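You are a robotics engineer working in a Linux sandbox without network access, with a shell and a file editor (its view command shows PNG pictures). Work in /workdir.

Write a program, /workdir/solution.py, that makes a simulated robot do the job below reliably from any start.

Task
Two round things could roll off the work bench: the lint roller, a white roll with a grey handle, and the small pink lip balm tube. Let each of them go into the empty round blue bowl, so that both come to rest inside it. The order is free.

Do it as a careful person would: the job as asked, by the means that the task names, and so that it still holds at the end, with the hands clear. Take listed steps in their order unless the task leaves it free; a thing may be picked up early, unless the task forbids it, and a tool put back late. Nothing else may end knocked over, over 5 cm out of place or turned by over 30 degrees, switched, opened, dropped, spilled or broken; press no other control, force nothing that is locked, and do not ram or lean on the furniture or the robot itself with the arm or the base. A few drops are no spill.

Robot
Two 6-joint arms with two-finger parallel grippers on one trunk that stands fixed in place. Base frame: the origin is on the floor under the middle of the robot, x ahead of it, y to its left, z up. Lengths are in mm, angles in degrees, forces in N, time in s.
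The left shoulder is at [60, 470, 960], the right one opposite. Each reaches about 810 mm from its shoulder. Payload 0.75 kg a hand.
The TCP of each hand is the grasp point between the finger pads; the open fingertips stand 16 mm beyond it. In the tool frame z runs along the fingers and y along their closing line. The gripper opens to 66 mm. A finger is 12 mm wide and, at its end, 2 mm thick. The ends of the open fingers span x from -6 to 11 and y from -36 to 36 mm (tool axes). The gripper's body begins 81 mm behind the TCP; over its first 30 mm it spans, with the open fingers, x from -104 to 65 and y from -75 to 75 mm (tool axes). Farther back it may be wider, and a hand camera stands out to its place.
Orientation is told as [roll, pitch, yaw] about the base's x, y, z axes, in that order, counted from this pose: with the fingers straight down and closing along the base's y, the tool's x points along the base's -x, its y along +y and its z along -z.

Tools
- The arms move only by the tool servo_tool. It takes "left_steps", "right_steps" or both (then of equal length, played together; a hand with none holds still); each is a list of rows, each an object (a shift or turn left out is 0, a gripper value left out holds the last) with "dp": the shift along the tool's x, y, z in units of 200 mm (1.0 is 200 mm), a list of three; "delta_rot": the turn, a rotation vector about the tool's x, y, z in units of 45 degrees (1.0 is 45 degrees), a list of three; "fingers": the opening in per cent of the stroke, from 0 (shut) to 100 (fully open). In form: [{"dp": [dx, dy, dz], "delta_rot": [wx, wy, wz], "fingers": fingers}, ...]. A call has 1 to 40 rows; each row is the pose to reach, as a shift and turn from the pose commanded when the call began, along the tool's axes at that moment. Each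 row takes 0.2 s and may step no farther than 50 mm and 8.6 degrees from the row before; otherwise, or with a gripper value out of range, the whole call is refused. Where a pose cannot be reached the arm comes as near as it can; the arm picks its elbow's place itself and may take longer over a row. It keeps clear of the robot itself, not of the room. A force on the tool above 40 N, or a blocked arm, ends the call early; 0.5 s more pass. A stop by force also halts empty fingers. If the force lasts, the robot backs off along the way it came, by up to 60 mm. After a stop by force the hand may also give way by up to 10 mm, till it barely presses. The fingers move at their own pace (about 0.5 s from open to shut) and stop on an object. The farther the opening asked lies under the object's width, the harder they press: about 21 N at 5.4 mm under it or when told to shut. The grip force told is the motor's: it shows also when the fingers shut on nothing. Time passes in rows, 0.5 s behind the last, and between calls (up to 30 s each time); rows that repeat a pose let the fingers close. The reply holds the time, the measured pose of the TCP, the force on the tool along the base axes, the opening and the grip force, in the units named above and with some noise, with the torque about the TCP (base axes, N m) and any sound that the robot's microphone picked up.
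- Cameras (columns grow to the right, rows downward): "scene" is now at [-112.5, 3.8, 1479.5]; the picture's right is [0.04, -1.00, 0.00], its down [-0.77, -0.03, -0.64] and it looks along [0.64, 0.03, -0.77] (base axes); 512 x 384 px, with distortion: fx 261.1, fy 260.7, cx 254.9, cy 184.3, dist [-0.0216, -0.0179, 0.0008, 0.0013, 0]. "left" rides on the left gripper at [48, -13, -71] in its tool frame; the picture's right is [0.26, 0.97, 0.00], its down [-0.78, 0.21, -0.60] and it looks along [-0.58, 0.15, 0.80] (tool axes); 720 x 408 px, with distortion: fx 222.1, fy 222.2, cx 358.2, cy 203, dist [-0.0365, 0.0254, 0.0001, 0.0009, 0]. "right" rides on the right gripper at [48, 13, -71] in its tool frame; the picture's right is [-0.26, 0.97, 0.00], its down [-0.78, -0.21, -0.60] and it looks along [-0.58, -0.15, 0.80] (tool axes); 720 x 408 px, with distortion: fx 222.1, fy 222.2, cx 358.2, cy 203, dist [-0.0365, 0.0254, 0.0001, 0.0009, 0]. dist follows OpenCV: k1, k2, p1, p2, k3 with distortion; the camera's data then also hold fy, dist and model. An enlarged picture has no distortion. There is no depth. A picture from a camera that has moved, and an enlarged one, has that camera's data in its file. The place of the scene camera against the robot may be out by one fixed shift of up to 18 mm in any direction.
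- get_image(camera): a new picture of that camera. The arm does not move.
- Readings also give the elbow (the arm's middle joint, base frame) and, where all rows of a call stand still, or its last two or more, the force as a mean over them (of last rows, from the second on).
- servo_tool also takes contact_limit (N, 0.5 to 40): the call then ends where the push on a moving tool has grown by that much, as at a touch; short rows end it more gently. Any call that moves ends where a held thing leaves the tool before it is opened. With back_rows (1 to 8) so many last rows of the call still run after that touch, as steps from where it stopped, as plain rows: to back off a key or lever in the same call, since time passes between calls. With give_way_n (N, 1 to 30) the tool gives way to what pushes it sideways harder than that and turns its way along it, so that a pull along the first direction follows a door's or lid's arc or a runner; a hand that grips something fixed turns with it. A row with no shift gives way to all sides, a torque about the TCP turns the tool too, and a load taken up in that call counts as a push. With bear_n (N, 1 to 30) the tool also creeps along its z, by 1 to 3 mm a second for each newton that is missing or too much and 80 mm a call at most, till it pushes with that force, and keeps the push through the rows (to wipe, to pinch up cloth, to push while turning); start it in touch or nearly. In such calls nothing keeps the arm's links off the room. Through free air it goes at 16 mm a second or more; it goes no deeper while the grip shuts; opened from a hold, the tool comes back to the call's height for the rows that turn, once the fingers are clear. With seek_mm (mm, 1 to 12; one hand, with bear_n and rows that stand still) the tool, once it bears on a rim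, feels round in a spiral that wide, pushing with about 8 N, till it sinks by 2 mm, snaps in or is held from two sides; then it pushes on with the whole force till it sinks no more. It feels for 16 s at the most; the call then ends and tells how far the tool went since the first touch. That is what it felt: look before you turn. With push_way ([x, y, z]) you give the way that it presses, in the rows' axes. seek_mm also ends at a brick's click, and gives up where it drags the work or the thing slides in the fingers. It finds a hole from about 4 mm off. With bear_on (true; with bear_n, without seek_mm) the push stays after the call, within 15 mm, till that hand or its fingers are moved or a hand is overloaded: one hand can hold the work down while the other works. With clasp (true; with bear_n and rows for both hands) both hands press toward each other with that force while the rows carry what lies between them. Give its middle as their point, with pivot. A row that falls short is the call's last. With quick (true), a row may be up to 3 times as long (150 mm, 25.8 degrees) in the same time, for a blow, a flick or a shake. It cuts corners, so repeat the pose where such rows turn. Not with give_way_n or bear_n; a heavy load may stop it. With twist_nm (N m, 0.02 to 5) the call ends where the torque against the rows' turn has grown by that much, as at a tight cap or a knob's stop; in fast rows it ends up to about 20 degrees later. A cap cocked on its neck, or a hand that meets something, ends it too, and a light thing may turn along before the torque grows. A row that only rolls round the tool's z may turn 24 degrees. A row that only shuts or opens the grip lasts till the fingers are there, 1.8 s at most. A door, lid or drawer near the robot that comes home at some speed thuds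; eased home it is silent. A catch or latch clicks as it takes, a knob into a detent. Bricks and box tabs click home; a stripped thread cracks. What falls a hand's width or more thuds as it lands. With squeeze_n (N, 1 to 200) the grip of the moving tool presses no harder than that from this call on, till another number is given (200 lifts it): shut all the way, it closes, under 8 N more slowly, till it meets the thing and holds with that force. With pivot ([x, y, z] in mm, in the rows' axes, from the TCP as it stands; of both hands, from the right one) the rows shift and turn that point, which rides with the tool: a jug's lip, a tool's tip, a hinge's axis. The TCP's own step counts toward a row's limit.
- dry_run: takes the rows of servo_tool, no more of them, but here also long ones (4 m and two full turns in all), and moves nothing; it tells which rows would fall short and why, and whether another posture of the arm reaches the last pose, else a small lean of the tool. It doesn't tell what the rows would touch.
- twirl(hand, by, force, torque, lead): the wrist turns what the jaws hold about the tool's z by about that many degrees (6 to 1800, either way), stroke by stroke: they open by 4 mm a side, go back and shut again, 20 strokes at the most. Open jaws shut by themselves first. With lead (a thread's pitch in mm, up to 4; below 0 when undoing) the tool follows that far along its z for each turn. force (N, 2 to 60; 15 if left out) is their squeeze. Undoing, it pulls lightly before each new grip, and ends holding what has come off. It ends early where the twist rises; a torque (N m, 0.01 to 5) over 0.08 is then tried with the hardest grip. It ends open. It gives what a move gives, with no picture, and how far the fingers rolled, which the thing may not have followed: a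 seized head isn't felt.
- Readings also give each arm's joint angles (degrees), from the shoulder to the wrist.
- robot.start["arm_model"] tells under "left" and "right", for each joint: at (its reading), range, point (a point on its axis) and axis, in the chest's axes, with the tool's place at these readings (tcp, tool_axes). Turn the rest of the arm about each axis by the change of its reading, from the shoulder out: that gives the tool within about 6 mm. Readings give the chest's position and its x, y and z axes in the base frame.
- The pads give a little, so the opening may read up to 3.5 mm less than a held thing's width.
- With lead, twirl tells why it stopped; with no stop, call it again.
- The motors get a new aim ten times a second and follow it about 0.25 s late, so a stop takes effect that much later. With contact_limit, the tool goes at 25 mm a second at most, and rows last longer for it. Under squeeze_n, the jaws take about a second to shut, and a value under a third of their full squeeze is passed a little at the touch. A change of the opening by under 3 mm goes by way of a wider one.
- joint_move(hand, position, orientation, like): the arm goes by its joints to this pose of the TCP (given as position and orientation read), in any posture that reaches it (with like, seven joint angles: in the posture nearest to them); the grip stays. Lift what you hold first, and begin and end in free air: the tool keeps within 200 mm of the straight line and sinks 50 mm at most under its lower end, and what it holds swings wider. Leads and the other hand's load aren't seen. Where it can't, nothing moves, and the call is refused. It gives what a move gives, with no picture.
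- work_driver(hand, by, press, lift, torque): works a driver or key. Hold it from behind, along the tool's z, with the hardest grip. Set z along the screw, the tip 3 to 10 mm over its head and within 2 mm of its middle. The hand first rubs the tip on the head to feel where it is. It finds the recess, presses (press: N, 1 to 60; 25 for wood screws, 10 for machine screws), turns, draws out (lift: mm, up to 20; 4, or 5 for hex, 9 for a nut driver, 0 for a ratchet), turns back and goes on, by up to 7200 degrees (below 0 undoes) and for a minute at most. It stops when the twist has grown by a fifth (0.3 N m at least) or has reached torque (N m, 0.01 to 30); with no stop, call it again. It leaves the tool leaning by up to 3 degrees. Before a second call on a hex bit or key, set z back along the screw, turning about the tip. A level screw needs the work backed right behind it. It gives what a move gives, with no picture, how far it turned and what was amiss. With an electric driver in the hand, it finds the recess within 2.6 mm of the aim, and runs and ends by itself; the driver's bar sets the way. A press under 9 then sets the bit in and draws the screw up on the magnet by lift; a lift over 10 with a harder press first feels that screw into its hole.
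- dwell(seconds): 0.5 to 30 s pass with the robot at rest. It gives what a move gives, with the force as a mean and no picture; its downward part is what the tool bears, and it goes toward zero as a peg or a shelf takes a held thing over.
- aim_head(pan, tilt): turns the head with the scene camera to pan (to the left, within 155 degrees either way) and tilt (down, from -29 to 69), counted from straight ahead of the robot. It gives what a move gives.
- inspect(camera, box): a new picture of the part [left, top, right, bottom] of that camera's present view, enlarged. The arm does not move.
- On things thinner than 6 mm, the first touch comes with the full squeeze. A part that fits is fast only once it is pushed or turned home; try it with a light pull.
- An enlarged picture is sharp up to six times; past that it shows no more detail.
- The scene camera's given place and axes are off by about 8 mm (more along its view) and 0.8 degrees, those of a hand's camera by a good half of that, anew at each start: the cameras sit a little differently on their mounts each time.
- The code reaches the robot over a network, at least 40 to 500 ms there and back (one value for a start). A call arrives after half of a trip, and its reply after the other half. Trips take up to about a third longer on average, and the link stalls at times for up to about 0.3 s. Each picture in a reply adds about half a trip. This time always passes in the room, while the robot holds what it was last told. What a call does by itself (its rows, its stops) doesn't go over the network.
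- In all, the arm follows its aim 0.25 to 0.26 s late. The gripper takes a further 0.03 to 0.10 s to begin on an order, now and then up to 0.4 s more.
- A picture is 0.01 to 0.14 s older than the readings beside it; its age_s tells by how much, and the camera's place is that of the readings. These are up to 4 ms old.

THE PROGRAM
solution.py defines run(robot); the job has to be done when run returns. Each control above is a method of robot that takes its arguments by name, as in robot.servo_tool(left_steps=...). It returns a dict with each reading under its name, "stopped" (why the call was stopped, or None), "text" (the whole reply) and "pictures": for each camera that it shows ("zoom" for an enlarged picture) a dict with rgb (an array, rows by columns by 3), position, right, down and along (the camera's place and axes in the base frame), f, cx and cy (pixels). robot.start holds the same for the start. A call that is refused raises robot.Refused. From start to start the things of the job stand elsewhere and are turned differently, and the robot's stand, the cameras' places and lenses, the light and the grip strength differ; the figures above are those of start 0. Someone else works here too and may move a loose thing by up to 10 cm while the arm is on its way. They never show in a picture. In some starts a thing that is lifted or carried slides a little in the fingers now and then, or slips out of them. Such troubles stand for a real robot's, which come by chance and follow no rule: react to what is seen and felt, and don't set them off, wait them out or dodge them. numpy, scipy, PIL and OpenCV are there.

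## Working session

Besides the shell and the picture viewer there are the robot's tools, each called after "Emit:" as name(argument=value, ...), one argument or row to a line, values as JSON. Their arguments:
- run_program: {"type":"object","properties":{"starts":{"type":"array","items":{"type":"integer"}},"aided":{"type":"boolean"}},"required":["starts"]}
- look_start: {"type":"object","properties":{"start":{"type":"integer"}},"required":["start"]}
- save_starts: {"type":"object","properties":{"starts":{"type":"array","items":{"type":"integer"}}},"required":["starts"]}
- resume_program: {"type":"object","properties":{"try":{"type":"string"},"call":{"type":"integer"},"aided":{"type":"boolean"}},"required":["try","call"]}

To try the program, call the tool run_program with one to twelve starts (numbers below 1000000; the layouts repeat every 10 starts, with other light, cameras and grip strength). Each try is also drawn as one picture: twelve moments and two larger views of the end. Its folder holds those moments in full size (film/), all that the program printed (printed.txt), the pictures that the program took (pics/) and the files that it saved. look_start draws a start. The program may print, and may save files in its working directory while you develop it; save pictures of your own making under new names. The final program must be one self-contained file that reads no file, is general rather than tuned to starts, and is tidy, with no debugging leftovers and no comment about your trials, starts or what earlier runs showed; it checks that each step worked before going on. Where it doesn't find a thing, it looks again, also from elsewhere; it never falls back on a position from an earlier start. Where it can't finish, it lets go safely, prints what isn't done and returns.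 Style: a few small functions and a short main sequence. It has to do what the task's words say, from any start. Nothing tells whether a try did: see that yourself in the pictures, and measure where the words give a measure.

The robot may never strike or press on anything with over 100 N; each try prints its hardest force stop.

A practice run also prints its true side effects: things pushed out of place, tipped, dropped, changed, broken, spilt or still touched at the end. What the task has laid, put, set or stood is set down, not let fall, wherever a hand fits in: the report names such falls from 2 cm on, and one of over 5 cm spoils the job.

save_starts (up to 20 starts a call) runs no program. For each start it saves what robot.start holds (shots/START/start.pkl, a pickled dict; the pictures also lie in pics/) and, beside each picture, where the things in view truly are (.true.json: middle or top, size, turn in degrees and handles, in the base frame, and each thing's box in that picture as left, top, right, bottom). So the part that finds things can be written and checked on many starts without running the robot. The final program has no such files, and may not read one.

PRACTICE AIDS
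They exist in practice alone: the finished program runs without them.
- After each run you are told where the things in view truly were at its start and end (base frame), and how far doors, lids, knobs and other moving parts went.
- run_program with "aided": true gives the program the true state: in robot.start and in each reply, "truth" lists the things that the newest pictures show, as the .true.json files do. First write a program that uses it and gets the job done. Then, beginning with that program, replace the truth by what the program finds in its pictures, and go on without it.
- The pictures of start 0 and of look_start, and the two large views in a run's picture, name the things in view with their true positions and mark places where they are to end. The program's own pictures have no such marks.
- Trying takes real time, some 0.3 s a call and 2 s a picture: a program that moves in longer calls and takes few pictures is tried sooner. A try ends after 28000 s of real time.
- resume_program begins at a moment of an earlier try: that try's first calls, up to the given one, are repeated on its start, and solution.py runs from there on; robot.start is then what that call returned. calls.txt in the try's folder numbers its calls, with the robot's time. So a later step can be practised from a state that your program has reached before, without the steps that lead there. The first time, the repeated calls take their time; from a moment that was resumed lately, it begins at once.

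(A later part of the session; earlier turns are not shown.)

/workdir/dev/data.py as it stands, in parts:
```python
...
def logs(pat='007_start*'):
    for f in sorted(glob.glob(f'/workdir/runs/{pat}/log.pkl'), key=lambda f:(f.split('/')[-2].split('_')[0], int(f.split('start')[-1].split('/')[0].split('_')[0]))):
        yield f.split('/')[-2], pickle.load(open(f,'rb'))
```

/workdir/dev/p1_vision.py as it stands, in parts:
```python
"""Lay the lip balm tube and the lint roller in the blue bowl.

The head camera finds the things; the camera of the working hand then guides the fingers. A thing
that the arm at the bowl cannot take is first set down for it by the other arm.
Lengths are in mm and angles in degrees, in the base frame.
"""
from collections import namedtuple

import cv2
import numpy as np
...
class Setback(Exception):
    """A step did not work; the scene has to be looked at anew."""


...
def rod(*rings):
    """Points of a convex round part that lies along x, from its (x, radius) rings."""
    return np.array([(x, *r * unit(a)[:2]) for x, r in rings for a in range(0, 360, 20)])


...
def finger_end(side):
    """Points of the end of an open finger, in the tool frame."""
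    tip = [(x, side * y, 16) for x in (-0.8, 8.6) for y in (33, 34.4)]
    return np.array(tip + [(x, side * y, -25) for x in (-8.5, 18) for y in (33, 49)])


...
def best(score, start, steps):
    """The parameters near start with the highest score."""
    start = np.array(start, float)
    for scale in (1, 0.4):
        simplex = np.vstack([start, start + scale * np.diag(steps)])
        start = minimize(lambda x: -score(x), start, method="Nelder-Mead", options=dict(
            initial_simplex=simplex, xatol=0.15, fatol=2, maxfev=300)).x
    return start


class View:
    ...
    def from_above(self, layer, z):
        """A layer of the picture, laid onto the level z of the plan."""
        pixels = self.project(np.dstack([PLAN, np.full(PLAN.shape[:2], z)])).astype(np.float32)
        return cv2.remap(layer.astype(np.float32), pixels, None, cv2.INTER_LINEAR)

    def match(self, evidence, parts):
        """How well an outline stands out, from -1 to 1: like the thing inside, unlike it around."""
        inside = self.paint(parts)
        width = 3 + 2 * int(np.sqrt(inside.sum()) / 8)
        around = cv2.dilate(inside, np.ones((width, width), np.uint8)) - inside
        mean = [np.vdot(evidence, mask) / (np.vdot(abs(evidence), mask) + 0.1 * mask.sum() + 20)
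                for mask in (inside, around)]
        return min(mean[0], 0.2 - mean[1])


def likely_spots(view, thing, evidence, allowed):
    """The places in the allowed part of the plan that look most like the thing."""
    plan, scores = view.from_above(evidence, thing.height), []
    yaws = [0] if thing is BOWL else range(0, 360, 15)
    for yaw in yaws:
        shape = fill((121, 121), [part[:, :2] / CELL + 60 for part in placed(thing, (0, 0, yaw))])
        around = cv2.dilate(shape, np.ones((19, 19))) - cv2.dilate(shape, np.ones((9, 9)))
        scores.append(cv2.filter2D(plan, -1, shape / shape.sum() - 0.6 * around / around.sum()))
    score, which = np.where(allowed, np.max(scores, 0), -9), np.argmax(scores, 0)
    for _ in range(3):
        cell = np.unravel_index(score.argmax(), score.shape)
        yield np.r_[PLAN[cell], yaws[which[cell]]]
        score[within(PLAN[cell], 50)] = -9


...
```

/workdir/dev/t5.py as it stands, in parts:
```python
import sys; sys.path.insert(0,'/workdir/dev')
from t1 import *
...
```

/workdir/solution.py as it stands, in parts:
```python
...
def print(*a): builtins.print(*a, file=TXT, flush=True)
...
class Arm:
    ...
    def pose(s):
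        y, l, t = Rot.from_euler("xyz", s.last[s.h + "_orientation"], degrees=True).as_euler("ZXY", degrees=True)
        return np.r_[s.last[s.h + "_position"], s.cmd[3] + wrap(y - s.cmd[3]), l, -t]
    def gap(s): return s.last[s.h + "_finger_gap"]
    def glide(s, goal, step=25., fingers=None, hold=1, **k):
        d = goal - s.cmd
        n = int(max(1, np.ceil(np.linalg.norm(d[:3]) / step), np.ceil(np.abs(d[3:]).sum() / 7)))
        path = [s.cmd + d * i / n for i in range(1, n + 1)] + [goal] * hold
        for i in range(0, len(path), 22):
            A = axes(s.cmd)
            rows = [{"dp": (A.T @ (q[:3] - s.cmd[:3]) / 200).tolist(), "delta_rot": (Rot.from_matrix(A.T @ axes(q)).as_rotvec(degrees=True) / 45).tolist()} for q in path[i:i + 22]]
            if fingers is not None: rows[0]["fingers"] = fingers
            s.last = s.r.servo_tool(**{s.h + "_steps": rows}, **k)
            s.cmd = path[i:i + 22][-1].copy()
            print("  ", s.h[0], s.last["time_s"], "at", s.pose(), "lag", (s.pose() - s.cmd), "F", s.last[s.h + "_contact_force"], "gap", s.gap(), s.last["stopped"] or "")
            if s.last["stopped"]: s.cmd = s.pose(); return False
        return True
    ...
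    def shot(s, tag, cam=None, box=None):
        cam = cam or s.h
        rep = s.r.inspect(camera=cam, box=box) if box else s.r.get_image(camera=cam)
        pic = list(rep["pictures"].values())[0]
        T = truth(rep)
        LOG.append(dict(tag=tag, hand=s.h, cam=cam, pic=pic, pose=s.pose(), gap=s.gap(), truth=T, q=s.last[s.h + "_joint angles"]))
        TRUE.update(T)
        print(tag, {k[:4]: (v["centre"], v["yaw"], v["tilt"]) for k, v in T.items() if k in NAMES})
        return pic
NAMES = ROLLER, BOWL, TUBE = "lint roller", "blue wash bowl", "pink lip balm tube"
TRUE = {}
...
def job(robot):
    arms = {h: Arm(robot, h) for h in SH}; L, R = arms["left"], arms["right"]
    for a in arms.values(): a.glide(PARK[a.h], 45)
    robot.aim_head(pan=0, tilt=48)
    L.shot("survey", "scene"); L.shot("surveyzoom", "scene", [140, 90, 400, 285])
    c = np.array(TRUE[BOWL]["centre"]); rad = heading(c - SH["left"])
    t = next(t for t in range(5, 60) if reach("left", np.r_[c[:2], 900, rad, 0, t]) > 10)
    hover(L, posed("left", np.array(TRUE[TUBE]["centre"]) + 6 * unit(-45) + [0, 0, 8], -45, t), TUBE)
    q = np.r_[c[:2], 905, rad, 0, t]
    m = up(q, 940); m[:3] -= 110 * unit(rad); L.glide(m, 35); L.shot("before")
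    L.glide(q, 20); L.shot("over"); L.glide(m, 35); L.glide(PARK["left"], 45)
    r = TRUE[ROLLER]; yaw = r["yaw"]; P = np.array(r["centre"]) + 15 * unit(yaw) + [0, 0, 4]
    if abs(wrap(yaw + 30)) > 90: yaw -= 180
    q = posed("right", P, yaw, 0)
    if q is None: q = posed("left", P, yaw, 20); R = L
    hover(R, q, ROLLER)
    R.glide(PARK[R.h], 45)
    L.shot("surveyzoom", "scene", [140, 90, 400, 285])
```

View /workdir/pics/a.png

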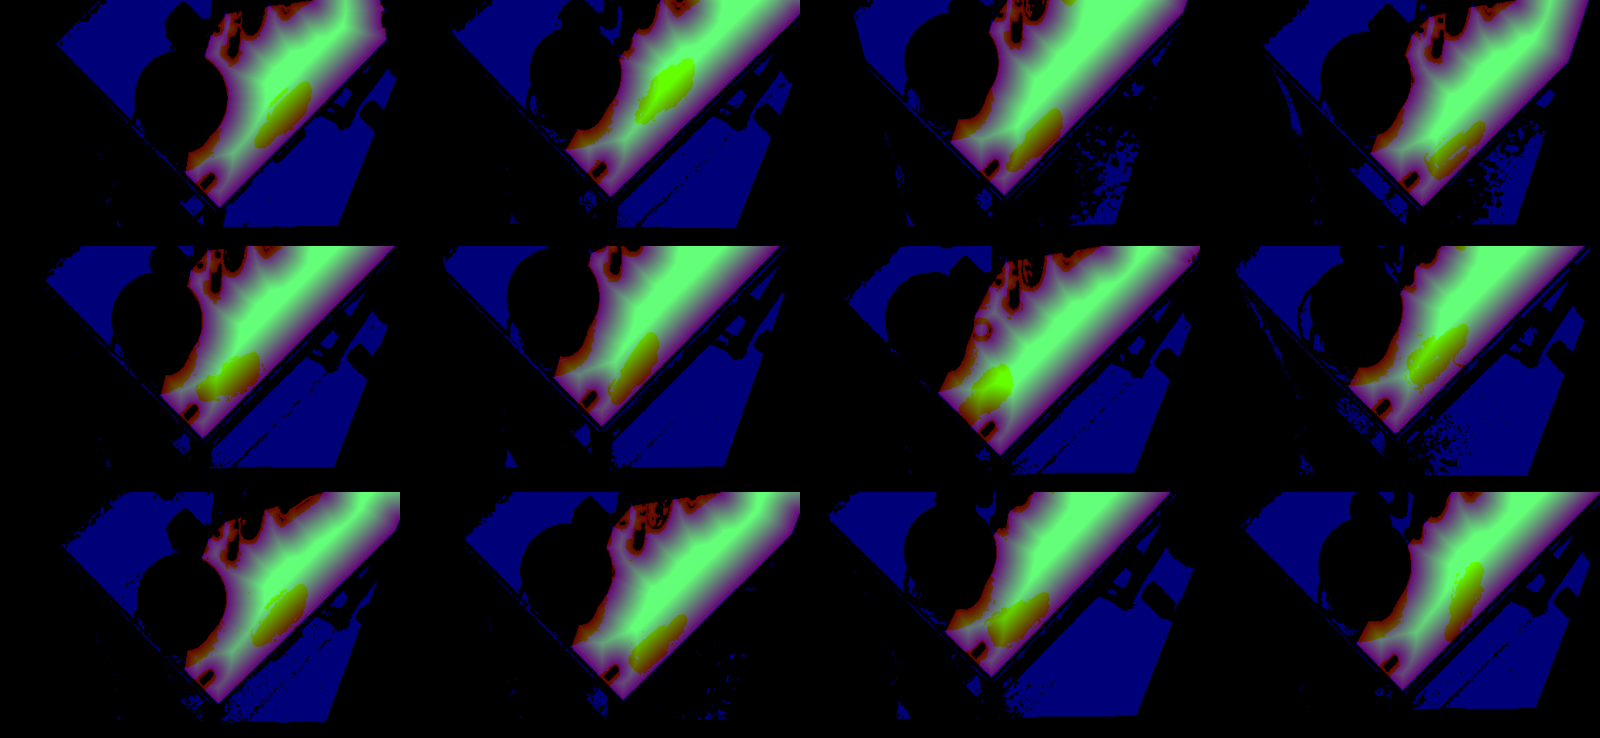

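```bash
cd /workdir; cat > dev/main.py <<'E'
"""Lay the lip balm tube and the lint roller in the blue bowl.

The head camera finds the things; the camera of the working hand then guides the fingers. A thing
that the arm at the bowl cannot take is first set down for it by the other arm.

Lengths are in mm and angles in degrees, in the base frame. A spot is (x, y, yaw) on the bench.
A pose of a hand is (x, y, z, yaw, lean, tilt): the fingers close across the yaw direction, and
point from straight down to the left of it by lean and along it by tilt.
"""
from collections import namedtuple
from itertools import product

import cv2
import numpy as np
from scipy.optimize import minimize
from scipy.spatial.transform import Rotation

BENCH = 760.0
RIM, RIM_RADIUS, FOOT_RADIUS = BENCH + 93, 123.0, 82.0
TRAVEL = RIM + 110          # the height at which an empty hand passes over everything
SAG = 20.0                  # how far a rising hand stays under its aim
OPEN = 66.0
ATTEMPTS = 9
SHOULDER = {"left": np.array([60.0, 470, 960]), "right": np.array([60.0, -470, 960])}
MIRROR = {"left": np.ones(6), "right": np.array([1, -1, 1, -1, -1, 1])}
PARK = np.array([260.0, 380, 1060, -30, 0, 0])
LOOKOUTS = np.array([[300.0, 150, 1000, -20, 0, 0], [540, 240, 1000, -60, 0, 0]])
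HEAD_TILT, HEAD_BOXES = 48, ([140, 90, 400, 285], [40, 10, 470, 330])
# Outer points of the fingers, their rail, the camera and the bracket, in the tool frame.
HAND = np.array([*product((-6, 9), (-35, 35), [16]), *product((-28, 28), (-56, 56), [-55]),
                 *product((-20, 20), (-76, -38, 0, 38, 76), [-78]),
                 *product((-104, 65), (-25, 25), [-78])], float)
CELL = 2.5
PLAN = np.stack(np.meshgrid(np.arange(150, 950, CELL), np.arange(-650, 650, CELL)), -1)


class Setback(Exception):
    """A step did not work; the scene has to be looked at anew."""


# ---------------------------------------------------------------- the things

def wrap(angle):
    return (angle + 180) % 360 - 180


def unit(angle):
    return np.array([np.cos(np.radians(angle)), np.sin(np.radians(angle)), 0])


def heading(vector):
    return np.degrees(np.arctan2(vector[1], vector[0]))


def distance(a, b):
    return np.linalg.norm(a[..., :2] - b[:2], axis=-1)


def ramp(value, low, high):
    return np.clip((value - low) / (high - low), 0, 1)


def rod(*rings):
    """Points of a convex round part that lies along x, from its (x, radius) rings."""
    return np.array([(x, *r * unit(a)[:2]) for x, r in rings for a in range(0, 360, 20)])


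def disc(radius, z):
    return np.array([radius * unit(a) + [0, 0, z] for a in range(0, 360, 6)])


def finger_end(side):
    """Points of the end of an open finger, in the tool frame."""
    tip = [(x, side * y, 16) for x in (-0.8, 8.6) for y in (33, 34.4)]
    return np.array(tip + [(x, side * y, -25) for x in (-8.5, 18) for y in (33, 49)])


# Each colour test gives +1 where a pixel looks like the thing, -1 where not, 0 where unsure.
def looks_pink(view):
    return (2 * ramp(view.red, 0.1, 0.26) * ramp(view.blue, -0.28, -0.18) - 1) * view.lit


def looks_colourless(view):
    bluer = ramp(view.blue, 0.04, 0.12) * ramp(view.blue, 0.55, 0.42)
    return (2 * bluer * ramp(view.red, 0.12, 0.06) - 1) * view.lit


def looks_blue(view):
    return ramp(view.blue, 0.35, 0.55) - ramp(view.blue, 0.14, 0.06) * view.lit


# parts: convex point sets round the point where the thing is gripped; height: that point's z.
# most_lean: the lean at which the lower finger still gets under its middle.
# berth: its place from the bowl's middle (along itself, to the side) and the hand's lean there.
# slope, play: how far its tail is to be raised in the bowl, and how much that may be missed.
Thing = namedtuple("Thing", "name colour height parts width most_lean berth slope play",
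                   defaults=[None] * 5)
TUBE = Thing("lip balm tube", looks_pink, BENCH + 10, [rod((-21, 8.5), (21, 8.5))],
             width=18, most_lean=12, berth=(0, 38, 18), slope=0, play=25)
ROLLER = Thing("lint roller", looks_colourless, BENCH + 25.5,
               [rod((-24, 25.5), (76, 25.5)), rod((-24, 12.5), (-88, 14), (-100, 10), (-106, 3))],
               width=50, most_lean=40, berth=(4, -6, 0), slope=8, play=8)
BOWL = Thing("blue bowl", looks_blue, RIM,
             [np.vstack([disc(RIM_RADIUS, 0), disc(FOOT_RADIUS, BENCH - RIM)])])


def placed(thing, spot):
    """The thing's parts when it lies at that spot."""
    turn = np.array([unit(spot[2]), unit(spot[2] + 90), [0, 0, 1]])
    return [part @ turn + [spot[0], spot[1], thing.height] for part in thing.parts]


# ---------------------------------------------------------------- seeing

def fill(shape, outlines):
    mask = np.zeros(shape[:2], np.uint8)
    for points in outlines:
        hull = cv2.convexHull((np.clip(points, -2e4, 2e4) * 16).round().astype(np.int32))
        cv2.fillConvexPoly(mask, hull, 1, cv2.LINE_8, 4)
    return mask


def grow(mask, pixels):
    return cv2.dilate(mask, np.ones((2 * pixels + 1, 2 * pixels + 1), np.uint8))


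def best(score, start, steps):
    """The parameters near start with the highest score."""
    start = np.array(start, float)
    for scale in (1, 0.4):
        simplex = np.vstack([start, start + scale * np.diag(steps)])
        start = minimize(lambda x: -score(x), start, method="Nelder-Mead", options=dict(
            initial_simplex=simplex, xatol=0.15, fatol=2, maxfev=300)).x
    return start


class View:
    """An undistorted picture with its camera, and its colours relative to the bench about a spot."""

    def __init__(self, reply, about):
        picture, = reply["pictures"].values()
        self.position = np.array(picture["position"], float)
        self.axes = np.array([picture["right"], picture["down"], picture["along"]])
        self.lens = np.array([[picture["f"], 0, picture["cx"]],
                              [0, picture.get("fy", picture["f"]), picture["cy"]], [0, 0, 1]])
        rgb = cv2.undistort(picture["rgb"], self.lens, np.array(picture.get("dist", np.zeros(5))))
        smooth = cv2.GaussianBlur(rgb.astype(np.float32), (0, 0), 1.0)
        r, g, b = np.log(smooth + 4).transpose(2, 0, 1)
        self.grey, blue, red = smooth.mean(-1), b - (r + g) / 2, r - g
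        near = self.paint([disc(220, BENCH) + [about[0], about[1], 0]]) > 0
        bench = near & (blue < 0.15) if (near & (blue < 0.15)).sum() > 500 else self.grey >= 0
        level = np.percentile(self.grey[bench], 90) + 1
        bench &= self.grey >= 0.4 * (level - 1)
        self.blue, self.red = blue - np.median(blue[bench]), red - np.median(red[bench])
        self.lit = ramp(self.grey / level, 0.22, 0.32)

    def project(self, points):
        seen = (points - self.position) @ (self.lens @ self.axes).T
        return seen[..., :2] / np.maximum(seen[..., 2:], 5)

    def paint(self, parts):
        return fill(self.grey.shape, [self.project(part) for part in parts])

    def cover(self, evidence, parts):
        return float(np.vdot(evidence, self.paint(parts)))

    def from_above(self, layer, z):
        """A layer of the picture, laid onto the level z of the plan."""
        pixels = self.project(np.dstack([PLAN, np.full(PLAN.shape[:2], z)])).astype(np.float32)
        return cv2.remap(layer.astype(np.float32), pixels, None, cv2.INTER_LINEAR)

    def match(self, evidence, parts):
        """How well an outline stands out, from -1 to 1: like the thing inside, unlike it around."""
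        inside = self.paint(parts)
        around = grow(inside, 1 + int(np.sqrt(inside.sum()) / 8)) - inside
        mean = [np.vdot(evidence, mask) / (np.vdot(abs(evidence), mask) + 0.1 * mask.sum() + 20)
                for mask in (inside, around)]
        return min(mean[0], 0.2 - mean[1])


def likely_spots(view, thing, evidence, allowed, yaws):
    """The places in the allowed part of the plan that look most like the thing."""
    plan, scores = view.from_above(evidence, thing.height), []
    for yaw in yaws:
        shape = fill((121, 121), [part[:, :2] / CELL + 60 for part in placed(thing, (0, 0, yaw))])
        around = grow(shape, 9) - grow(shape, 4)
        scores.append(cv2.filter2D(plan, -1, shape / shape.sum() - 0.6 * around / around.sum()))
    score, which = np.where(allowed, np.max(scores, 0), -9), np.argmax(scores, 0)
    for _ in range(3):
        cell = np.unravel_index(score.argmax(), score.shape)
        if score[cell] > 0:
            yield np.r_[PLAN[cell], yaws[which[cell]]]
        score[distance(PLAN, PLAN[cell]) < 50] = -9


def locate(view, thing, allowed, yaws=range(0, 360, 15), beside=None):
    """The spot where the thing's outline fits the picture, or None. The bowl that it may lie
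    beside is left out, as its outer wall has hardly more colour than the roller."""
    evidence = thing.colour(view)
    if beside is not None and thing is ROLLER:
        evidence[(grow(view.paint(placed(BOWL, beside)), 3) > 0) & (evidence > 0)] = 0
    found, top = None, 0.45
    for spot in likely_spots(view, thing, evidence, allowed, yaws):
        spot = best(lambda s: view.cover(evidence, placed(thing, s)), spot, [8, 8, 8])
        match = view.match(evidence, placed(thing, spot))
        if match > top:
            found, top = spot, match
    return found


def mount_shift(view, grey, pose):
    """How far a hand camera sits off its given place, in tool axes, from where it sees the open
    fingers: they are the dark part of grey."""
    tcp, axes = pose[:3], tool_axes(pose)
    tips = view.project(tcp + np.array([[0, -33, 10], [0, 33, 10]]) @ axes.T)
    window = fill(grey.shape, [disc(55, 0)[:, :2] + tip for tip in tips])
    dark, bright = np.percentile(grey[window > 0], [8, 70])
    evidence = (1 - 2 * ramp((grey - dark) / (bright - dark + 1), 0.25, 0.45)) * window
    shift = best(lambda s: view.cover(evidence, [tcp + (finger_end(k) - s) @ axes.T for k in (-1, 1)]),
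                 np.zeros(3), [3, 3, 3])
    return np.clip(shift, -12, 12)


def fit_bowl(view, pose, start):
    """The bowl's spot as seen from a hand, whose true slant and height are fitted with it."""
    def outline(x):
        slant = Rotation.from_rotvec([x[3], x[4], 0], degrees=True).as_matrix()
        return [(part + [0, 0, x[2]] - pose[:3]) @ slant + pose[:3] for part in placed(BOWL, (*x[:2], 0))]

    evidence = looks_blue(view)
    x = best(lambda x: view.cover(evidence, outline(x)) - 4 * np.sum(x[2:] ** 2),
             np.r_[start[:2], 0, 0, 0], [15, 15, 3, 3, 3])
    if view.match(evidence, outline(x)) < 0.6:
        raise Setback("the hand camera does not see the bowl")
    return np.r_[x[:2], 0]


def bench_room(view, bowl, thing, spot):
    """For each cell of the plan, how far it is from the bench's edges and from other things."""
    tinted = (np.maximum(abs(view.blue), abs(view.red)) > 0.12) & (view.lit == 1)
    smooth = np.hypot(*np.gradient(np.log(view.grey + 4))) < 0.02
    plain = view.from_above(smooth & ~tinted & (view.lit == 1), BENCH) > 0.99
    patches = cv2.connectedComponents(1 - grow(np.uint8(~plain), 1))[1]
    patch = np.bincount(patches[distance(PLAN, bowl) < 250], minlength=2)[1:].argmax() + 1
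    if not (patches == patch).any():
        raise Setback("no free bench is in sight")
    top = fill(plain.shape, [np.argwhere(patches == patch)[:, ::-1]])
    others = tinted & (grow(view.paint(placed(thing, spot)), 7) == 0)
    top[view.from_above(others, BENCH) > 0.5] = 0
    return cv2.distanceTransform(top, cv2.DIST_L2, 5) * CELL


# ---------------------------------------------------------------- planning

def tool_axes(pose):
    return Rotation.from_euler("ZXY", pose[3:] * [1, 1, -1], degrees=True).as_matrix() * [-1, 1, -1]


def at_height(pose, z):
    return np.r_[pose[:2], z, pose[3:]]


def backed(pose, length):
    """The pose drawn back along the fingers."""
    return pose - np.r_[length * tool_axes(pose)[:, 2], 0, 0, 0]


def spare_reach(hand, pose):
    """How much farther out from its shoulder the wrist could go."""
    x, y, z = backed(pose, 200)[:3] - SHOULDER[hand]
    limit = 302 + np.sqrt(300 ** 2 - (47 - z) ** 2) if z < 94 else np.sqrt(606 ** 2 - z ** 2)
    return limit - np.hypot(x, y)


def in_reach(hand, pose):
    """The pose, drawn in toward the shoulder if the arm is too short for it."""
    outward = unit(heading(backed(pose, 200)[:3] - SHOULDER[hand]))
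    return pose + np.r_[outward * min(0, spare_reach(hand, pose) - 4), 0, 0, 0]


def bowl_clearance(points, bowl):
    wall = np.interp(points[:, 2], [BENCH, RIM], [FOOT_RADIUS, RIM_RADIUS])
    return np.maximum(distance(points, bowl) - wall, points[:, 2] - RIM).min()


def strain(hand, pose, bowl):
    """By how much the way down to a pose cuts into the margins of wrist, reach and bowl."""
    twist = abs(pose[3] - heading(pose[:3] - SHOULDER[hand]))
    reach = min(spare_reach(hand, backed(pose, length)) for length in (0, 60))
    points = np.vstack([HAND - [0, 0, length] for length in (0, 25, 50, 80)])
    clearance = bowl_clearance(pose[:3] + points @ tool_axes(pose).T, bowl)
    return max(0, twist - 130) + max(0, 25 - reach) + max(0, 20 - clearance)


def bowl_hand(bowl):
    return min(SHOULDER, key=lambda hand: distance(SHOULDER[hand], bowl))


def berth(thing, bowl, turn=0):
    """The pose that lays the thing on the bowl's floor, tilted as far as the reach needs.
    turn is 0 or 180: the thing's yaw from that of the hand."""
    hand, (along, aside, lean) = bowl_hand(bowl), thing.berth
    yaw = heading(bowl - SHOULDER[hand])
    x, y, _ = bowl + along * unit(yaw + turn) + aside * unit(yaw + 90)
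    for tilt in range(20, 60):
        pose = np.array([x, y, thing.height + 5, yaw, lean, tilt])
        if spare_reach(hand, pose) > 14:
            return pose
    raise Setback("the bowl is out of reach")


def grip_pose(thing, spot, turn, lean, tilt):
    return backed(np.array([*spot[:2], thing.height, wrap(spot[2] + turn), lean, tilt]), 3)


Grip = namedtuple("Grip", "cost hand pose turn")


def easiest_grip(thing, spot, bowl, ways):
    """The best of the ways (hand, turn, lean, tilt, wanted tilt) to take the thing."""
    grips = []
    for hand, turn, lean, tilt, wanted in ways:
        pose = grip_pose(thing, spot, turn, lean, tilt)
        cost = strain(hand, pose, bowl) + 8 * abs(lean) / thing.most_lean + 0.1 * abs(tilt - wanted)
        grips.append(Grip(cost + 0.01 * abs(pose[3]), hand, pose, turn))
    return min(grips, key=lambda grip: grip.cost)


def grip_for_bowl(thing, spot, bowl):
    """The best grip from which the thing can be laid straight in the bowl."""
    ways = []
    for turn in (0, 180):
        wanted = berth(thing, bowl, turn)[5] + (-thing.slope if turn else thing.slope)
        tilts = np.unique(np.minimum(wanted + thing.play * np.linspace(-1, 1, 5), 28 if turn else 33))
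        ways += product([bowl_hand(bowl)], [turn], thing.most_lean * np.linspace(-1, 1, 9), tilts, [wanted])
    return easiest_grip(thing, spot, bowl, ways)


def any_grip(thing, spot, bowl):
    leans = thing.most_lean * np.linspace(-1, 1, 21)
    return easiest_grip(thing, spot, bowl, product(SHOULDER, (0, 180), leans, range(-20, 29, 6), [10]))


def relay_pose(thing, grip, bowl, room):
    """Where to set the thing down, on free bench, so that the arm at the bowl can take it well."""
    shoulder, spots = SHOULDER[bowl_hand(bowl)], []
    cells = ((room > 30) & (distance(PLAN, shoulder) < 690))[::5, ::5]
    for point, angle, turn in product(PLAN[::5, ::5][cells], (-20, 0, 20), (0, 180)):
        spot = np.r_[point, heading(point - shoulder[:2]) + angle + turn]
        line = point + np.outer([-0.6, 0, 0.6], unit(spot[2])[:2]) * np.ptp(np.vstack(thing.parts)[:, 0]) / 1.5
        columns, rows = np.clip((line - PLAN[0, 0]) / CELL, 0, np.array(room.shape[::-1]) - 1).astype(int).T
        swing = abs(wrap(spot[2] + grip.turn) - grip.pose[3])
        spots.append((0.08 * swing - room[rows, columns].min(), spot))
    options = []
    for cost, spot in sorted(spots, key=lambda option: option[0])[:400]:
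        if options and cost > min(options)[0]:
            break
        ways = product([grip.hand], [grip.turn], thing.most_lean * np.linspace(-0.6, 0.6, 7), [grip.pose[5]], [0])
        down, up = easiest_grip(thing, spot, bowl, ways), grip_for_bowl(thing, spot, bowl)
        options.append((cost + 3 * (down.cost + up.cost), tuple(down.pose)))
    if not options:
        raise Setback("there is no room to hand it over")
    return np.array(min(options)[1])


# ---------------------------------------------------------------- moving

class Arm:
    """One arm with its camera. Its joints are soft, so it is steered by its readings."""

    def __init__(self, robot, hand):
        self.robot, self.hand, self.readings = robot, hand, robot.start
        self.aim, self.load, self.brightest, self.mount = self.pose, None, 0, np.zeros(3)

    @property
    def pose(self):
        turn = Rotation.from_euler("xyz", self.readings[self.hand + "_orientation"], degrees=True)
        return np.r_[self.readings[self.hand + "_position"], turn.as_euler("ZXY", degrees=True) * [1, 1, -1]]

    @property
    def gap(self):
        return self.readings[self.hand + "_finger_gap"]

    def play(self, path, gap=None):
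        axes = tool_axes(self.aim)
        rows = [{"dp": ((pose - self.aim)[:3] @ axes / 200).tolist(),
                 "delta_rot": (Rotation.from_matrix(axes.T @ tool_axes(pose)).as_rotvec(degrees=True) / 45).tolist()}
                for pose in path]
        if gap is not None:
            rows[0]["fingers"] = 100 * min(gap, OPEN) / OPEN
        self.readings = self.robot.servo_tool(**{self.hand + "_steps": rows})
        stopped = self.readings["stopped"]
        self.aim = self.pose if stopped or "out of reach" in self.readings["text"] else path[-1]
        if self.load and self.gap < 0.45 * self.load.width:
            self.load = None
            raise Setback("it slipped out of the fingers")
        if stopped:
            raise Setback(f"the {self.hand} arm was stopped: {stopped}")

    def glide(self, aim, step=30):
        """Lead the aim there in a straight line."""
        change = aim - self.aim
        count = int(np.linalg.norm(change[:3]) / step + abs(change[3:]).sum() / 7.5) + 1
        path = [in_reach(self.hand, self.aim + change * k / count) for k in [*range(1, count + 1), count]]
        for first in range(0, len(path), 20):
            self.play(path[first:first + 20])

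    def fingers(self, gap):
        self.play([self.aim] * 3, gap)

    def nudge(self, goal, step=20):
        """Add to the aim what the hand lacks to the goal. Friction would swallow a small rise."""
        lead = np.clip(self.aim - self.pose, -20, 20)
        lead[3:] = np.clip(lead[3:], -8, 8)
        self.glide(at_height(goal + lead, min(goal[2] + lead[2], self.aim[2])), step)

    def come_down(self, goal):
        goal = in_reach(self.hand, goal)
        for _ in range(4):
            miss = self.pose - goal
            if np.hypot(*miss[:2]) < 2.5 and miss[2] < 4 and abs(miss[3:]).max() < 2:
                return
            self.nudge(goal)

    def feel_down(self, goal):
        """Sink to the goal in small steps, or till the hand stalls on something."""
        start = self.pose
        free_lag = max(start[2] - self.aim[2], 3)
        for _ in range(40):
            height = self.pose[2]
            if height < goal[2] + 1.5:
                return
            step = min(4, height - goal[2])
            self.nudge(goal + (start - goal) * (height - step - goal[2]) / (start[2] - goal[2]))
            lag = self.pose[2] - self.aim[2]
            if height - self.pose[2] > 0.6 * step:
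                free_lag = np.clip(lag, 3, 11)
            if lag > free_lag + 6:
                return self.glide(at_height(self.aim, self.pose[2] + 2))

    def lift(self, length):
        """Draw the hand up, square to a thing that lies between the fingers."""
        up = backed(self.aim * [0, 0, 0, 1, 1, 0], length)[:3]
        self.glide(np.r_[self.aim[:2], self.pose[2] + SAG, self.aim[3:]] + np.r_[up, 0, 0, 0], 15)

    def travel(self, pose):
        """Take the empty hand to above a pose."""
        if self.pose[2] < RIM:
            self.lift(45)
        if self.pose[2] < TRAVEL - 40:
            self.glide(at_height(self.aim, TRAVEL))
        if self.gap < OPEN - 2:
            self.fingers(OPEN)
        self.glide(at_height(pose, max(pose[2], TRAVEL)), 45)

    def park(self):
        if distance(self.pose, PARK * MIRROR[self.hand]) > 30:
            self.travel(PARK * MIRROR[self.hand])

    def close_on(self, thing):
        self.fingers(0)
        if abs(self.gap - thing.width) > 6:
            raise Setback("the fingers did not close on it")
        self.load = thing

    def let_go(self):
        thing, self.load = self.load, None
        self.fingers(self.gap + 8)
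        self.fingers(thing.width + 24)

    def view(self, about):
        view = View(self.robot.get_image(camera=self.hand), about)
        if self.gap > OPEN - 1:
            self.brightest = np.maximum(self.brightest, view.grey)
            self.mount = mount_shift(view, self.brightest, self.pose)
        view.position += tool_axes(self.pose) @ self.mount
        return view


class Workplace:
    """The robot at its bench, with what it has last seen there."""

    def __init__(self, robot):
        self.robot, self.arms = robot, {hand: Arm(robot, hand) for hand in SHOULDER}
        self.head_shift, self.bowl, self.overview, self.taken_at = np.zeros(3), None, None, None
        self.reachable = np.minimum(*[distance(PLAN, point) for point in SHOULDER.values()]) < 790
        robot.aim_head(pan=0, tilt=HEAD_TILT)

    def head_views(self):
        for box in HEAD_BOXES:
            view = View(self.robot.inspect(camera="scene", box=box), (550, 0))
            view.position += self.head_shift
            yield view

    def track_bowl(self):
        """Find the bowl from the head; gives that view."""
        for view in self.head_views():
            bowl = locate(view, BOWL, self.reachable, [0])
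            if bowl is not None:
                self.bowl = bowl * [1, 1, 0]
                return view
        raise Setback("the bowl is not in sight")

    def clear_away(self):
        """Put back what a hand still holds, park both arms and look at the bench."""
        for arm in self.arms.values():
            if arm.load:
                self.set_down(arm, self.taken_at)
            elif arm.gap < OPEN - 2 and arm.pose[2] < RIM:
                arm.fingers(max(arm.gap, 40))
            arm.park()
        self.overview = self.track_bowl()

    def bowl_holds(self, thing):
        """Look into the bowl. This also brings the head camera into line with the hand."""
        arm, middle = self.arms[bowl_hand(self.bowl)], berth(ROLLER, self.bowl)
        arm.travel(middle - np.r_[110 * unit(middle[3]), 0, 0, 0])
        view = arm.view(self.bowl)
        self.track_bowl()
        error = fit_bowl(view, arm.pose, self.bowl) - self.bowl
        if np.linalg.norm(self.head_shift + error) > 70:
            raise Setback("the cameras disagree about the bowl")
        self.head_shift, self.bowl = self.head_shift + error, self.bowl + error
        self.overview.position += error
        return locate(view, thing, distance(PLAN, self.bowl) < 80) is not None

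    def on_bench(self, thing, view):
        spot = locate(view, thing, self.reachable & (distance(PLAN, self.bowl) > 100), beside=self.bowl)
        return None if spot is None or distance(spot, self.bowl) < 90 else spot

    def searching_views(self):
        yield self.overview
        for arm in self.arms.values():
            arm.park()
        yield from self.head_views()
        for arm in self.arms.values():
            for lookout in LOOKOUTS * MIRROR[arm.hand]:
                arm.travel(lookout)
                yield arm.view(self.bowl)
            arm.park()

    def find(self, thing):
        for view in self.searching_views():
            spot = self.on_bench(thing, view)
            if spot is not None:
                return spot
        raise Setback("it is not in sight")

    def pick(self, thing, spot, grip):
        """Home in on the thing with the hand's camera, grip it and lift it off the bench."""
        arm, pose = self.arms[grip.hand], grip.pose
        for other in self.arms.values():
            if other is not arm:
                other.park()
        arm.travel(backed(pose, 130))
        for length, leeway in ((130, 55), (65, 25), (32, 15), (0, 12)):
            if length:
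                arm.come_down(backed(pose, length))
            else:
                arm.fingers(thing.width + 24)
                arm.feel_down(pose)
            seen = locate(arm.view(spot), thing, distance(PLAN, spot) < leeway,
                          spot[2] + np.array([0, -12, 12]), self.bowl)
            if seen is None or distance(seen, spot) > leeway:
                raise Setback("it is no longer where it was")
            spot, pose = seen, grip_pose(thing, seen, grip.turn, *pose[4:])
        arm.close_on(thing)
        self.taken_at = at_height(arm.pose, pose[2])
        arm.lift(25)
        return arm

    def carry(self, arm, goal, height):
        """Carry the load level to above the goal."""
        if height + SAG > arm.aim[2]:
            arm.glide(at_height(arm.aim, height + SAG), 20)
        arm.glide(at_height(goal, arm.aim[2]), 20)

    def set_down(self, arm, goal):
        """Lay the load on the bench. It stays low unless the bowl is in the way."""
        self.track_bowl()
        body = np.vstack([HAND, [(x, 0, 25) for x in range(-110, 111, 20)]])
        way = np.linspace(arm.pose, at_height(goal, goal[2] + 20), 12)[1:]
        free = all(bowl_clearance(pose[:3] + body @ tool_axes(pose).T, self.bowl) > 8 for pose in way)
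        self.carry(arm, goal, goal[2] + 25 if free else RIM + 65)
        arm.come_down(at_height(goal, goal[2] + 16))
        arm.feel_down(at_height(goal, goal[2] - 8))
        arm.let_go()

    def lay_in_bowl(self, arm, turn):
        """Lower the load into the bowl, which is looked at again at each stage of the way."""
        thing = arm.load
        self.track_bowl()
        for _ in range(4):
            bowl, goal = self.bowl, berth(thing, self.bowl, turn)
            self.carry(arm, goal, thing.height + RIM - BENCH + 40)
            for height in (thing.height + RIM - BENCH + 20, goal[2] + 45):
                arm.come_down(at_height(goal, height))
                self.track_bowl()
                if distance(bowl, self.bowl) > 15:
                    break
            else:
                arm.feel_down(goal)
                return arm.let_go()
        raise Setback("the bowl does not stay in its place")

    def advance(self, thing, spot):
        """Lay the thing in the bowl or, failing a grip for that, where there will be one."""
        grip = grip_for_bowl(thing, spot, self.bowl)
        if grip.cost < 14:
            return self.lay_in_bowl(self.pick(thing, spot, grip), grip.turn)
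        grip = any_grip(thing, spot, self.bowl)
        if grip.cost > 35:
            raise Setback("no hand can get at it")
        goal = relay_pose(thing, grip, self.bowl, bench_room(self.overview, self.bowl, thing, spot))
        self.set_down(self.pick(thing, spot, grip), goal)


# ---------------------------------------------------------------- the job

def put_away(place, thing):
    """Work on a thing till it is seen in the bowl; tells whether it is."""
    for attempt in range(ATTEMPTS + 1):
        try:
            place.clear_away()
            if place.bowl_holds(thing):
                return True
            if attempt < ATTEMPTS:
                place.advance(thing, place.find(thing))
        except Setback as setback:
            print(f"{thing.name}: {setback}")
    return False


def run(robot):
    place = Workplace(robot)
    done = {thing.name: put_away(place, thing) for thing in (TUBE, ROLLER)}
    place.clear_away()
    for name, inside in done.items():
        print(f"The {name} lies in the bowl." if inside else f"Not done: the {name} is not in the bowl.")
E
cat > dev/tail.py <<'E'


# ======== development only ========
import pickle as _pk, sys as _sys, time as _time, traceback as _tb
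np.set_printoptions(suppress=True, precision=1, linewidth=200)
_T = open("trace.txt", "w"); _LOG = []
def _say(*a): print(*a, file=_T, flush=True)
def _where(k=2):
    f = _sys._getframe(k); out = []
    while f and f.f_code.co_name not in ("put_away", "run"):
        out.append(f.f_code.co_name); f = f.f_back
    return "/".join(n for n in out[::-1] if n not in ("play", "glide", "advance", "g", "<genexpr>"))
class _Proxy:
    def __init__(s, r): s.r, s.start, s.Refused, s.n = r, r.start, r.Refused, 0
    def __getattr__(s, name):
        def call(**k):
            rep = getattr(s.r, name)(**k); s.n += 1
            if name in ("get_image", "inspect"):
                t = rep.get("truth", []); t = {q["name"]: q for q in (t["things"] if isinstance(t, dict) else t)}
                arm = _P[0].arms.get(k["camera"])
                _LOG.append(dict(n=s.n, tag=_where(), cam=k["camera"], pic=dict(list(rep["pictures"].values())[0], rgb=cv2.imencode(".png", list(rep["pictures"].values())[0]["rgb"])[1]), truth=t,
                                 poses={h: a.pose for h, a in _P[0].arms.items()}, gaps={h: a.gap for h, a in _P[0].arms.items()}))
                _say(s.n, "PIC", len(_LOG) - 1, k["camera"], _where(), {n[:4]: (*[round(c) for c in q["centre"]], q["yaw"], q["tilt"]) for n, q in t.items() if n[:4] in ("lint", "blue", "pink")})
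            return rep
        return call
_P = []
_play = Arm.play
def g(self, path, gap=None):
    try: _play(self, path, gap)
    finally: _say(self.robot.n, self.hand[0], self.readings["time_s"], _where(), self.pose, "lag", (self.pose - path[-1]), "F", self.readings[self.hand + "_contact_force"], "gap", self.gap, self.readings["stopped"] or "", "OOR" if "out of reach" in self.readings["text"] else "", [(k, v) for k, v in self.readings.items() if "sound" in k or "hear" in k or "micro" in k] or "")
Arm.play = g
def _spy(name, fmt):
    f = globals()[name]
    def g(*a, **k):
        t = _time.process_time(); r = f(*a, **k); _say("   >", name, fmt(a, r), f"{_time.process_time() - t:.1f}s"); return r
    globals()[name] = g
_match = View.match; _M = []
def _m(s, e, p):
    r = _match(s, e, p); _M.append(round(float(r), 2)); return r
View.match = _m
def _ms():
    r = list(_M); _M.clear(); return r
_spy("locate", lambda a, r: (a[1].name, r, _ms())); _spy("fit_bowl", lambda a, r: (r, _ms())); _spy("mount_shift", lambda a, r: r)
_spy("relay_pose", lambda a, r: r); _spy("any_grip", lambda a, r: r)
_pick = Workplace.pick
def _pk2(s, thing, spot, grip): _say("PICK", thing.name, spot, grip, "bowl", s.bowl, "shift", s.head_shift); return _pick(s, thing, spot, grip)
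Workplace.pick = _pk2
_init = Workplace.__init__
def _i(s, r): _P[:] = [s]; _init(s, r)
Workplace.__init__ = _i
_sb = Setback.__init__
def _s(s, m): _say("SETBACK", m); _sb(s, m)
Setback.__init__ = _s
_run = run
def run(robot):
    try: _run(_Proxy(robot))
    finally: _pk.dump(_LOG, open("log.pkl", "wb"))
E
cat > dev/build.sh <<'E'
cd /workdir; if [ "$1" = final ]; then cp dev/main.py solution.py; else cat dev/main.py dev/tail.py > solution.py; fi; python3 -m py_compile solution.py
E
cp solution.py dev/collect.py; sh dev/build.sh
cat > dev/t6.py <<'E'
import sys,time; sys.path.insert(0,'/workdir/dev')
from main import *; from data import logs
np.set_printoptions(suppress=True, precision=0, linewidth=160)
for n,L in logs():
    e=[e for e in L if e['tag']=='surveyzoom'][0]; v=View({'pictures':{'z':e['pic']}},(550,0))
    R=np.minimum(*[distance(PLAN, point) for point in SHOULDER.values()]) < 790
    b=locate(v,BOWL,R,[0])*[1,1,0]; out=n[4:]
    for th in (TUBE,ROLLER):
        t0=time.time()
        s=locate(v,th,R&(distance(PLAN,b)>100),beside=b); g=grip_for_bowl(th,s,b); out+=f' {th.name[:3]} {g.cost:.0f}'
        if g.cost<14: out+=f' {g.pose} berth {berth(th,b,g.turn)[5]}'
        else:
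            g=any_grip(th,s,b); out+=f' any {g.cost:.0f} {g.hand} {g.pose} {g.turn}'
            room=bench_room(v,b,th,s); p=relay_pose(th,g,b,room); s2=np.r_[p[:2],p[3]-g.turn]; g2=grip_for_bowl(th,s2,b)
            out+=f' -> {p} room {room[int((p[1]+650)/CELL),int((p[0]-150)/CELL)]:.0f} d {distance(p,b):.0f} up {g2.cost:.0f} {g2.pose[3:]} {g2.turn} {time.time()-t0:.1f}s'
        f=locate(v,th,R&(distance(PLAN,b)>100)&(distance(PLAN,s)>(170 if th is ROLLER else 60)),beside=b)
        if f is not None: out+=f' FALSE {f}'
    print(' '.join(out.split()).replace('. ',' ').replace('[ ','['))
E
python3 dev/t6.py
```

```text
start1 lip 1 [351 -24 773 -46 0 28.] berth 20.0 lin 213 any 0 right [563 -272 788 -44 0 10.] 0 -> [387 -112 788 -41 0 10.] room 45 d 221 up 1 [-41 0 32.] 0 1.3s
start2 lip 1 [386 4 773 -45 0 28.] berth 30.0 lin 215 any 4 right [638 -216 788 -49 16 10.] 0 -> [425 -87 788 -37 0 10.] room 47 d 240 up 1 [-37 0 33.] 0 2.1s
start3 lip 0 [394 27 773 -43 0 27.] berth 27.0 lin 42 any 0 right [482 -119 788 -46 0 10.] 0 -> [437 -62 788 -35 0 10.] room 52 d 285 up 1 [-35 0 33.] 0 4.5s FALSE [379 326 197.]
start4 lip 0 [356 -36 773 -44 0 20.] berth 20.0 lin 117 any 0 right [453 -184 788 -50 0 10.] 180 -> [475 -75 788 107 0 10.] room 92 d 206 up 7 [-73 30 28.] 0 3.3s
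start5 lip 0 [399 29 773 -45 0 20.] berth 20.0 lin 46 any 1 right [511 -104 788 118 0 10.] 180 -> [450 -63 788 146 0 10.] room 52 d 241 up 0 [-34 0 28.] 0 4.5s
start7 lip 2 [441 34 773 -45 0 28.] berth 39.0 lin 72 any 1 right [541 -118 788 -35 4 10.] 0 -> [487 -50 788 -31 8 10.] room 56 d 260 up 2 [-31 0 33.] 0 2.2s
start8 lip 0 [344 38 773 -44 0 20.] berth 20.0 lin 0 [453 37 788 -44 0 28.] berth 20.0
start9 lip 1 [415 55 773 -45 0 28.] berth 29.0 lin 132 any 4 right [585 -125 788 -52 16 10.] 180 -> [474 -38 788 -31 8 10.] room 59 d 231 up 1 [-31 0 26.] 180 3.4s FALSE [164 -174 264.]
start11 lip 6 [337 -22 773 -44 6 28.] berth 20.0 lin 187 any 0 right [535 -261 788 -45 0 10.] 0 -> [362 -112 788 -43 0 10.] room 37 d 222 up 0 [-43 0 28.] 0 2.1s FALSE [162 -180 264.]
start14 lip 0 [352 -37 773 -45 0 20.] berth 20.0 lin 119 any 0 right [449 -188 788 -49 0 10.] 180 -> [475 -75 788 107 0 10.] room 97 d 204 up 7 [-73 30 28.] 0 3.1s
start16 lip 0 [424 68 773 -44 0 27.] berth 27.0 lin 44 any 4 right [525 -61 788 121 -12 10.] 0 -> [488 -26 788 151 -16 10.] room 59 d 229 up 1 [-29 0 25.] 180 6.9s
start20 lip 0 [382 30 773 -42 0 24.] berth 24.0 lin 151 any 0 right [582 -207 788 -21 0 10.] 0 -> [450 -75 788 -34 0 10.] room 56 d 233 up 0 [-34 0 32.] 0 2.5s
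```

```bash
cd /workdir; cat > dev/t7.py <<'E'
import sys,time; sys.path.insert(0,'/workdir/dev')
from main import *; from data import logs
import main
np.set_printoptions(suppress=True, precision=0, linewidth=160)
M=[]; m0=View.match
def m(s,e,p): r=m0(s,e,p); M.append(round(float(r),2)); return r
View.match=m
R=np.minimum(*[distance(PLAN, point) for point in SHOULDER.values()]) < 790
for n,L in logs():
    e=[e for e in L if e['tag']=='surveyzoom'][0]; v=View({'pictures':{'z':e['pic']}},(550,0))
    b=locate(v,BOWL,R,[0])*[1,1,0]; out=n[4:]
    for th in (TUBE,ROLLER):
        M.clear(); s=locate(v,th,R&(distance(PLAN,b)>100),beside=b); out+=f' {th.name[:3]} {max(M)}'; M.clear()
        f=locate(v,th,R&(distance(PLAN,b)>100)&(distance(PLAN,s)>(170 if th is ROLLER else 60)),beside=b); out+=f' false {M}'
    print(out)
E
python3 dev/t7.py
```

```text
start1 lip 0.85 false [0.0, 0.0, 0.0] lin 0.74 false [-0.11, -0.13, -0.66]
start2 lip 0.84 false [-0.37, 0.0, 0.0] lin 0.75 false [-0.05, -0.12, -0.6]
start3 lip 0.86 false [-0.56, -0.39, 0.0] lin 0.75 false [0.7, 0.48, 0.64]
start4 lip 0.86 false [-0.16, -0.35, -0.67] lin 0.65 false [-0.51, -0.5, -0.33]
start5 lip 0.83 false [-0.41, 0.0, 0.0] lin 0.65 false [-0.45, -0.52, -0.53]
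start7 lip 0.85 false [-0.45, -0.02, -0.63] lin 0.81 false [0.23, 0.18, 0.19]
start8 lip 0.84 false [-0.4, -0.65, 0.0] lin 0.81 false [-0.01, -0.05, -0.3]
start9 lip 0.84 false [0.0, 0.0, 0.0] lin 0.68 false [-0.37, -0.46, 0.59]
start11 lip 0.85 false [-0.45, 0.0, 0.0] lin 0.74 false [-0.55, -0.27, 0.63]
start14 lip 0.85 false [-0.19, -0.5, 0.0] lin 0.67 false [-0.5, -0.56, -0.32]
start16 lip 0.83 false [-0.44, -0.15, 0.0] lin 0.64 false [-0.15, -0.59, -0.17]
start20 lip 0.84 false [-0.34, 0.0, 0.0] lin 0.75 false [-0.7, -0.62, -0.7]
```

Emit:
run_program(
  starts=[0,8],
  aided=true,
)

```text
start 0: the program ran to its end; ended at 182 s after 128 calls; force stops 0; side effects: none; picture: runs/008_start0/film.png
truly, at the start (base frame, mm): lint roller middle [528.0, -178.0, 786.0], turned -20.0 degrees; blue wash bowl middle [566.0, 113.0, 806.0], turned -135.0 degrees; pink lip balm tube middle [344.0, 51.0, 770.0], turned -135.0 degrees
truly, at the end (base frame, mm): lint roller middle [430.0, -28.0, 786.0], turned -35.0 degrees; blue wash bowl middle [553.0, 105.0, 806.0], turned -134.0 degrees; pink lip balm tube middle [575.0, 148.0, 774.0], turned -126.0 degrees
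truly, parts that move: lavender mist bottle button slides from 0 (shut) to 4 (open) mm: -0 at the start, -0 to -0 on the way, -0 at the end; small clear mist bottle button on the bench slides from 0 (shut) to 4 (open) mm: -0 at the start, -0 to -0 on the way, -0 at the end; left bench drawer slides from 0 (shut) to 310 (open) mm: 0 at the start, 0 to 0 on the way, 0 at the end; amber spray bottle trigger on the bench turns from 0 (shut) to 20 (open) degrees: -0 at the start, -0 to -0 on the way, -0 at the end
lint roller: it is no longer where it was
The lip balm tube lies in the bowl.
The lint roller lies in the bowl.

start 8: the program ran to its end; ended at 87 s after 69 calls; force stops 0; side effects: none; picture: runs/008_start8/film.png
truly, at the start (base frame, mm): lint roller middle [446.0, 54.0, 786.0], turned -45.0 degrees; blue wash bowl middle [615.0, 206.0, 806.0], turned -53.0 degrees; pink lip balm tube middle [344.0, 51.0, 770.0], turned -135.0 degrees
truly, at the end (base frame, mm): lint roller middle [446.0, 54.0, 786.0], turned -45.0 degrees; blue wash bowl middle [605.0, 196.0, 806.0], turned -51.0 degrees; pink lip balm tube middle [614.0, 248.0, 774.0], turned -113.0 degrees
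truly, parts that move: lavender mist bottle button slides from 0 (shut) to 4 (open) mm: -0 at the start, -0 to -0 on the way, -0 at the end; small clear mist bottle button on the bench slides from 0 (shut) to 4 (open) mm: -0 at the start, -0 to -0 on the way, -0 at the end; left bench drawer slides from 0 (shut) to 310 (open) mm: 0 at the start, 0 to 0 on the way, 0 at the end; amber spray bottle trigger on the bench turns from 0 (shut) to 20 (open) degrees: -0 at the start, -0 to -0 on the way, -0 at the end; soap pump slides from 0 (shut) to 13 (open) mm: -0 at the start, -0 to -0 on the way, -0 at the end
The lip balm tube lies in the bowl.
The lint roller lies in the bowl.
```

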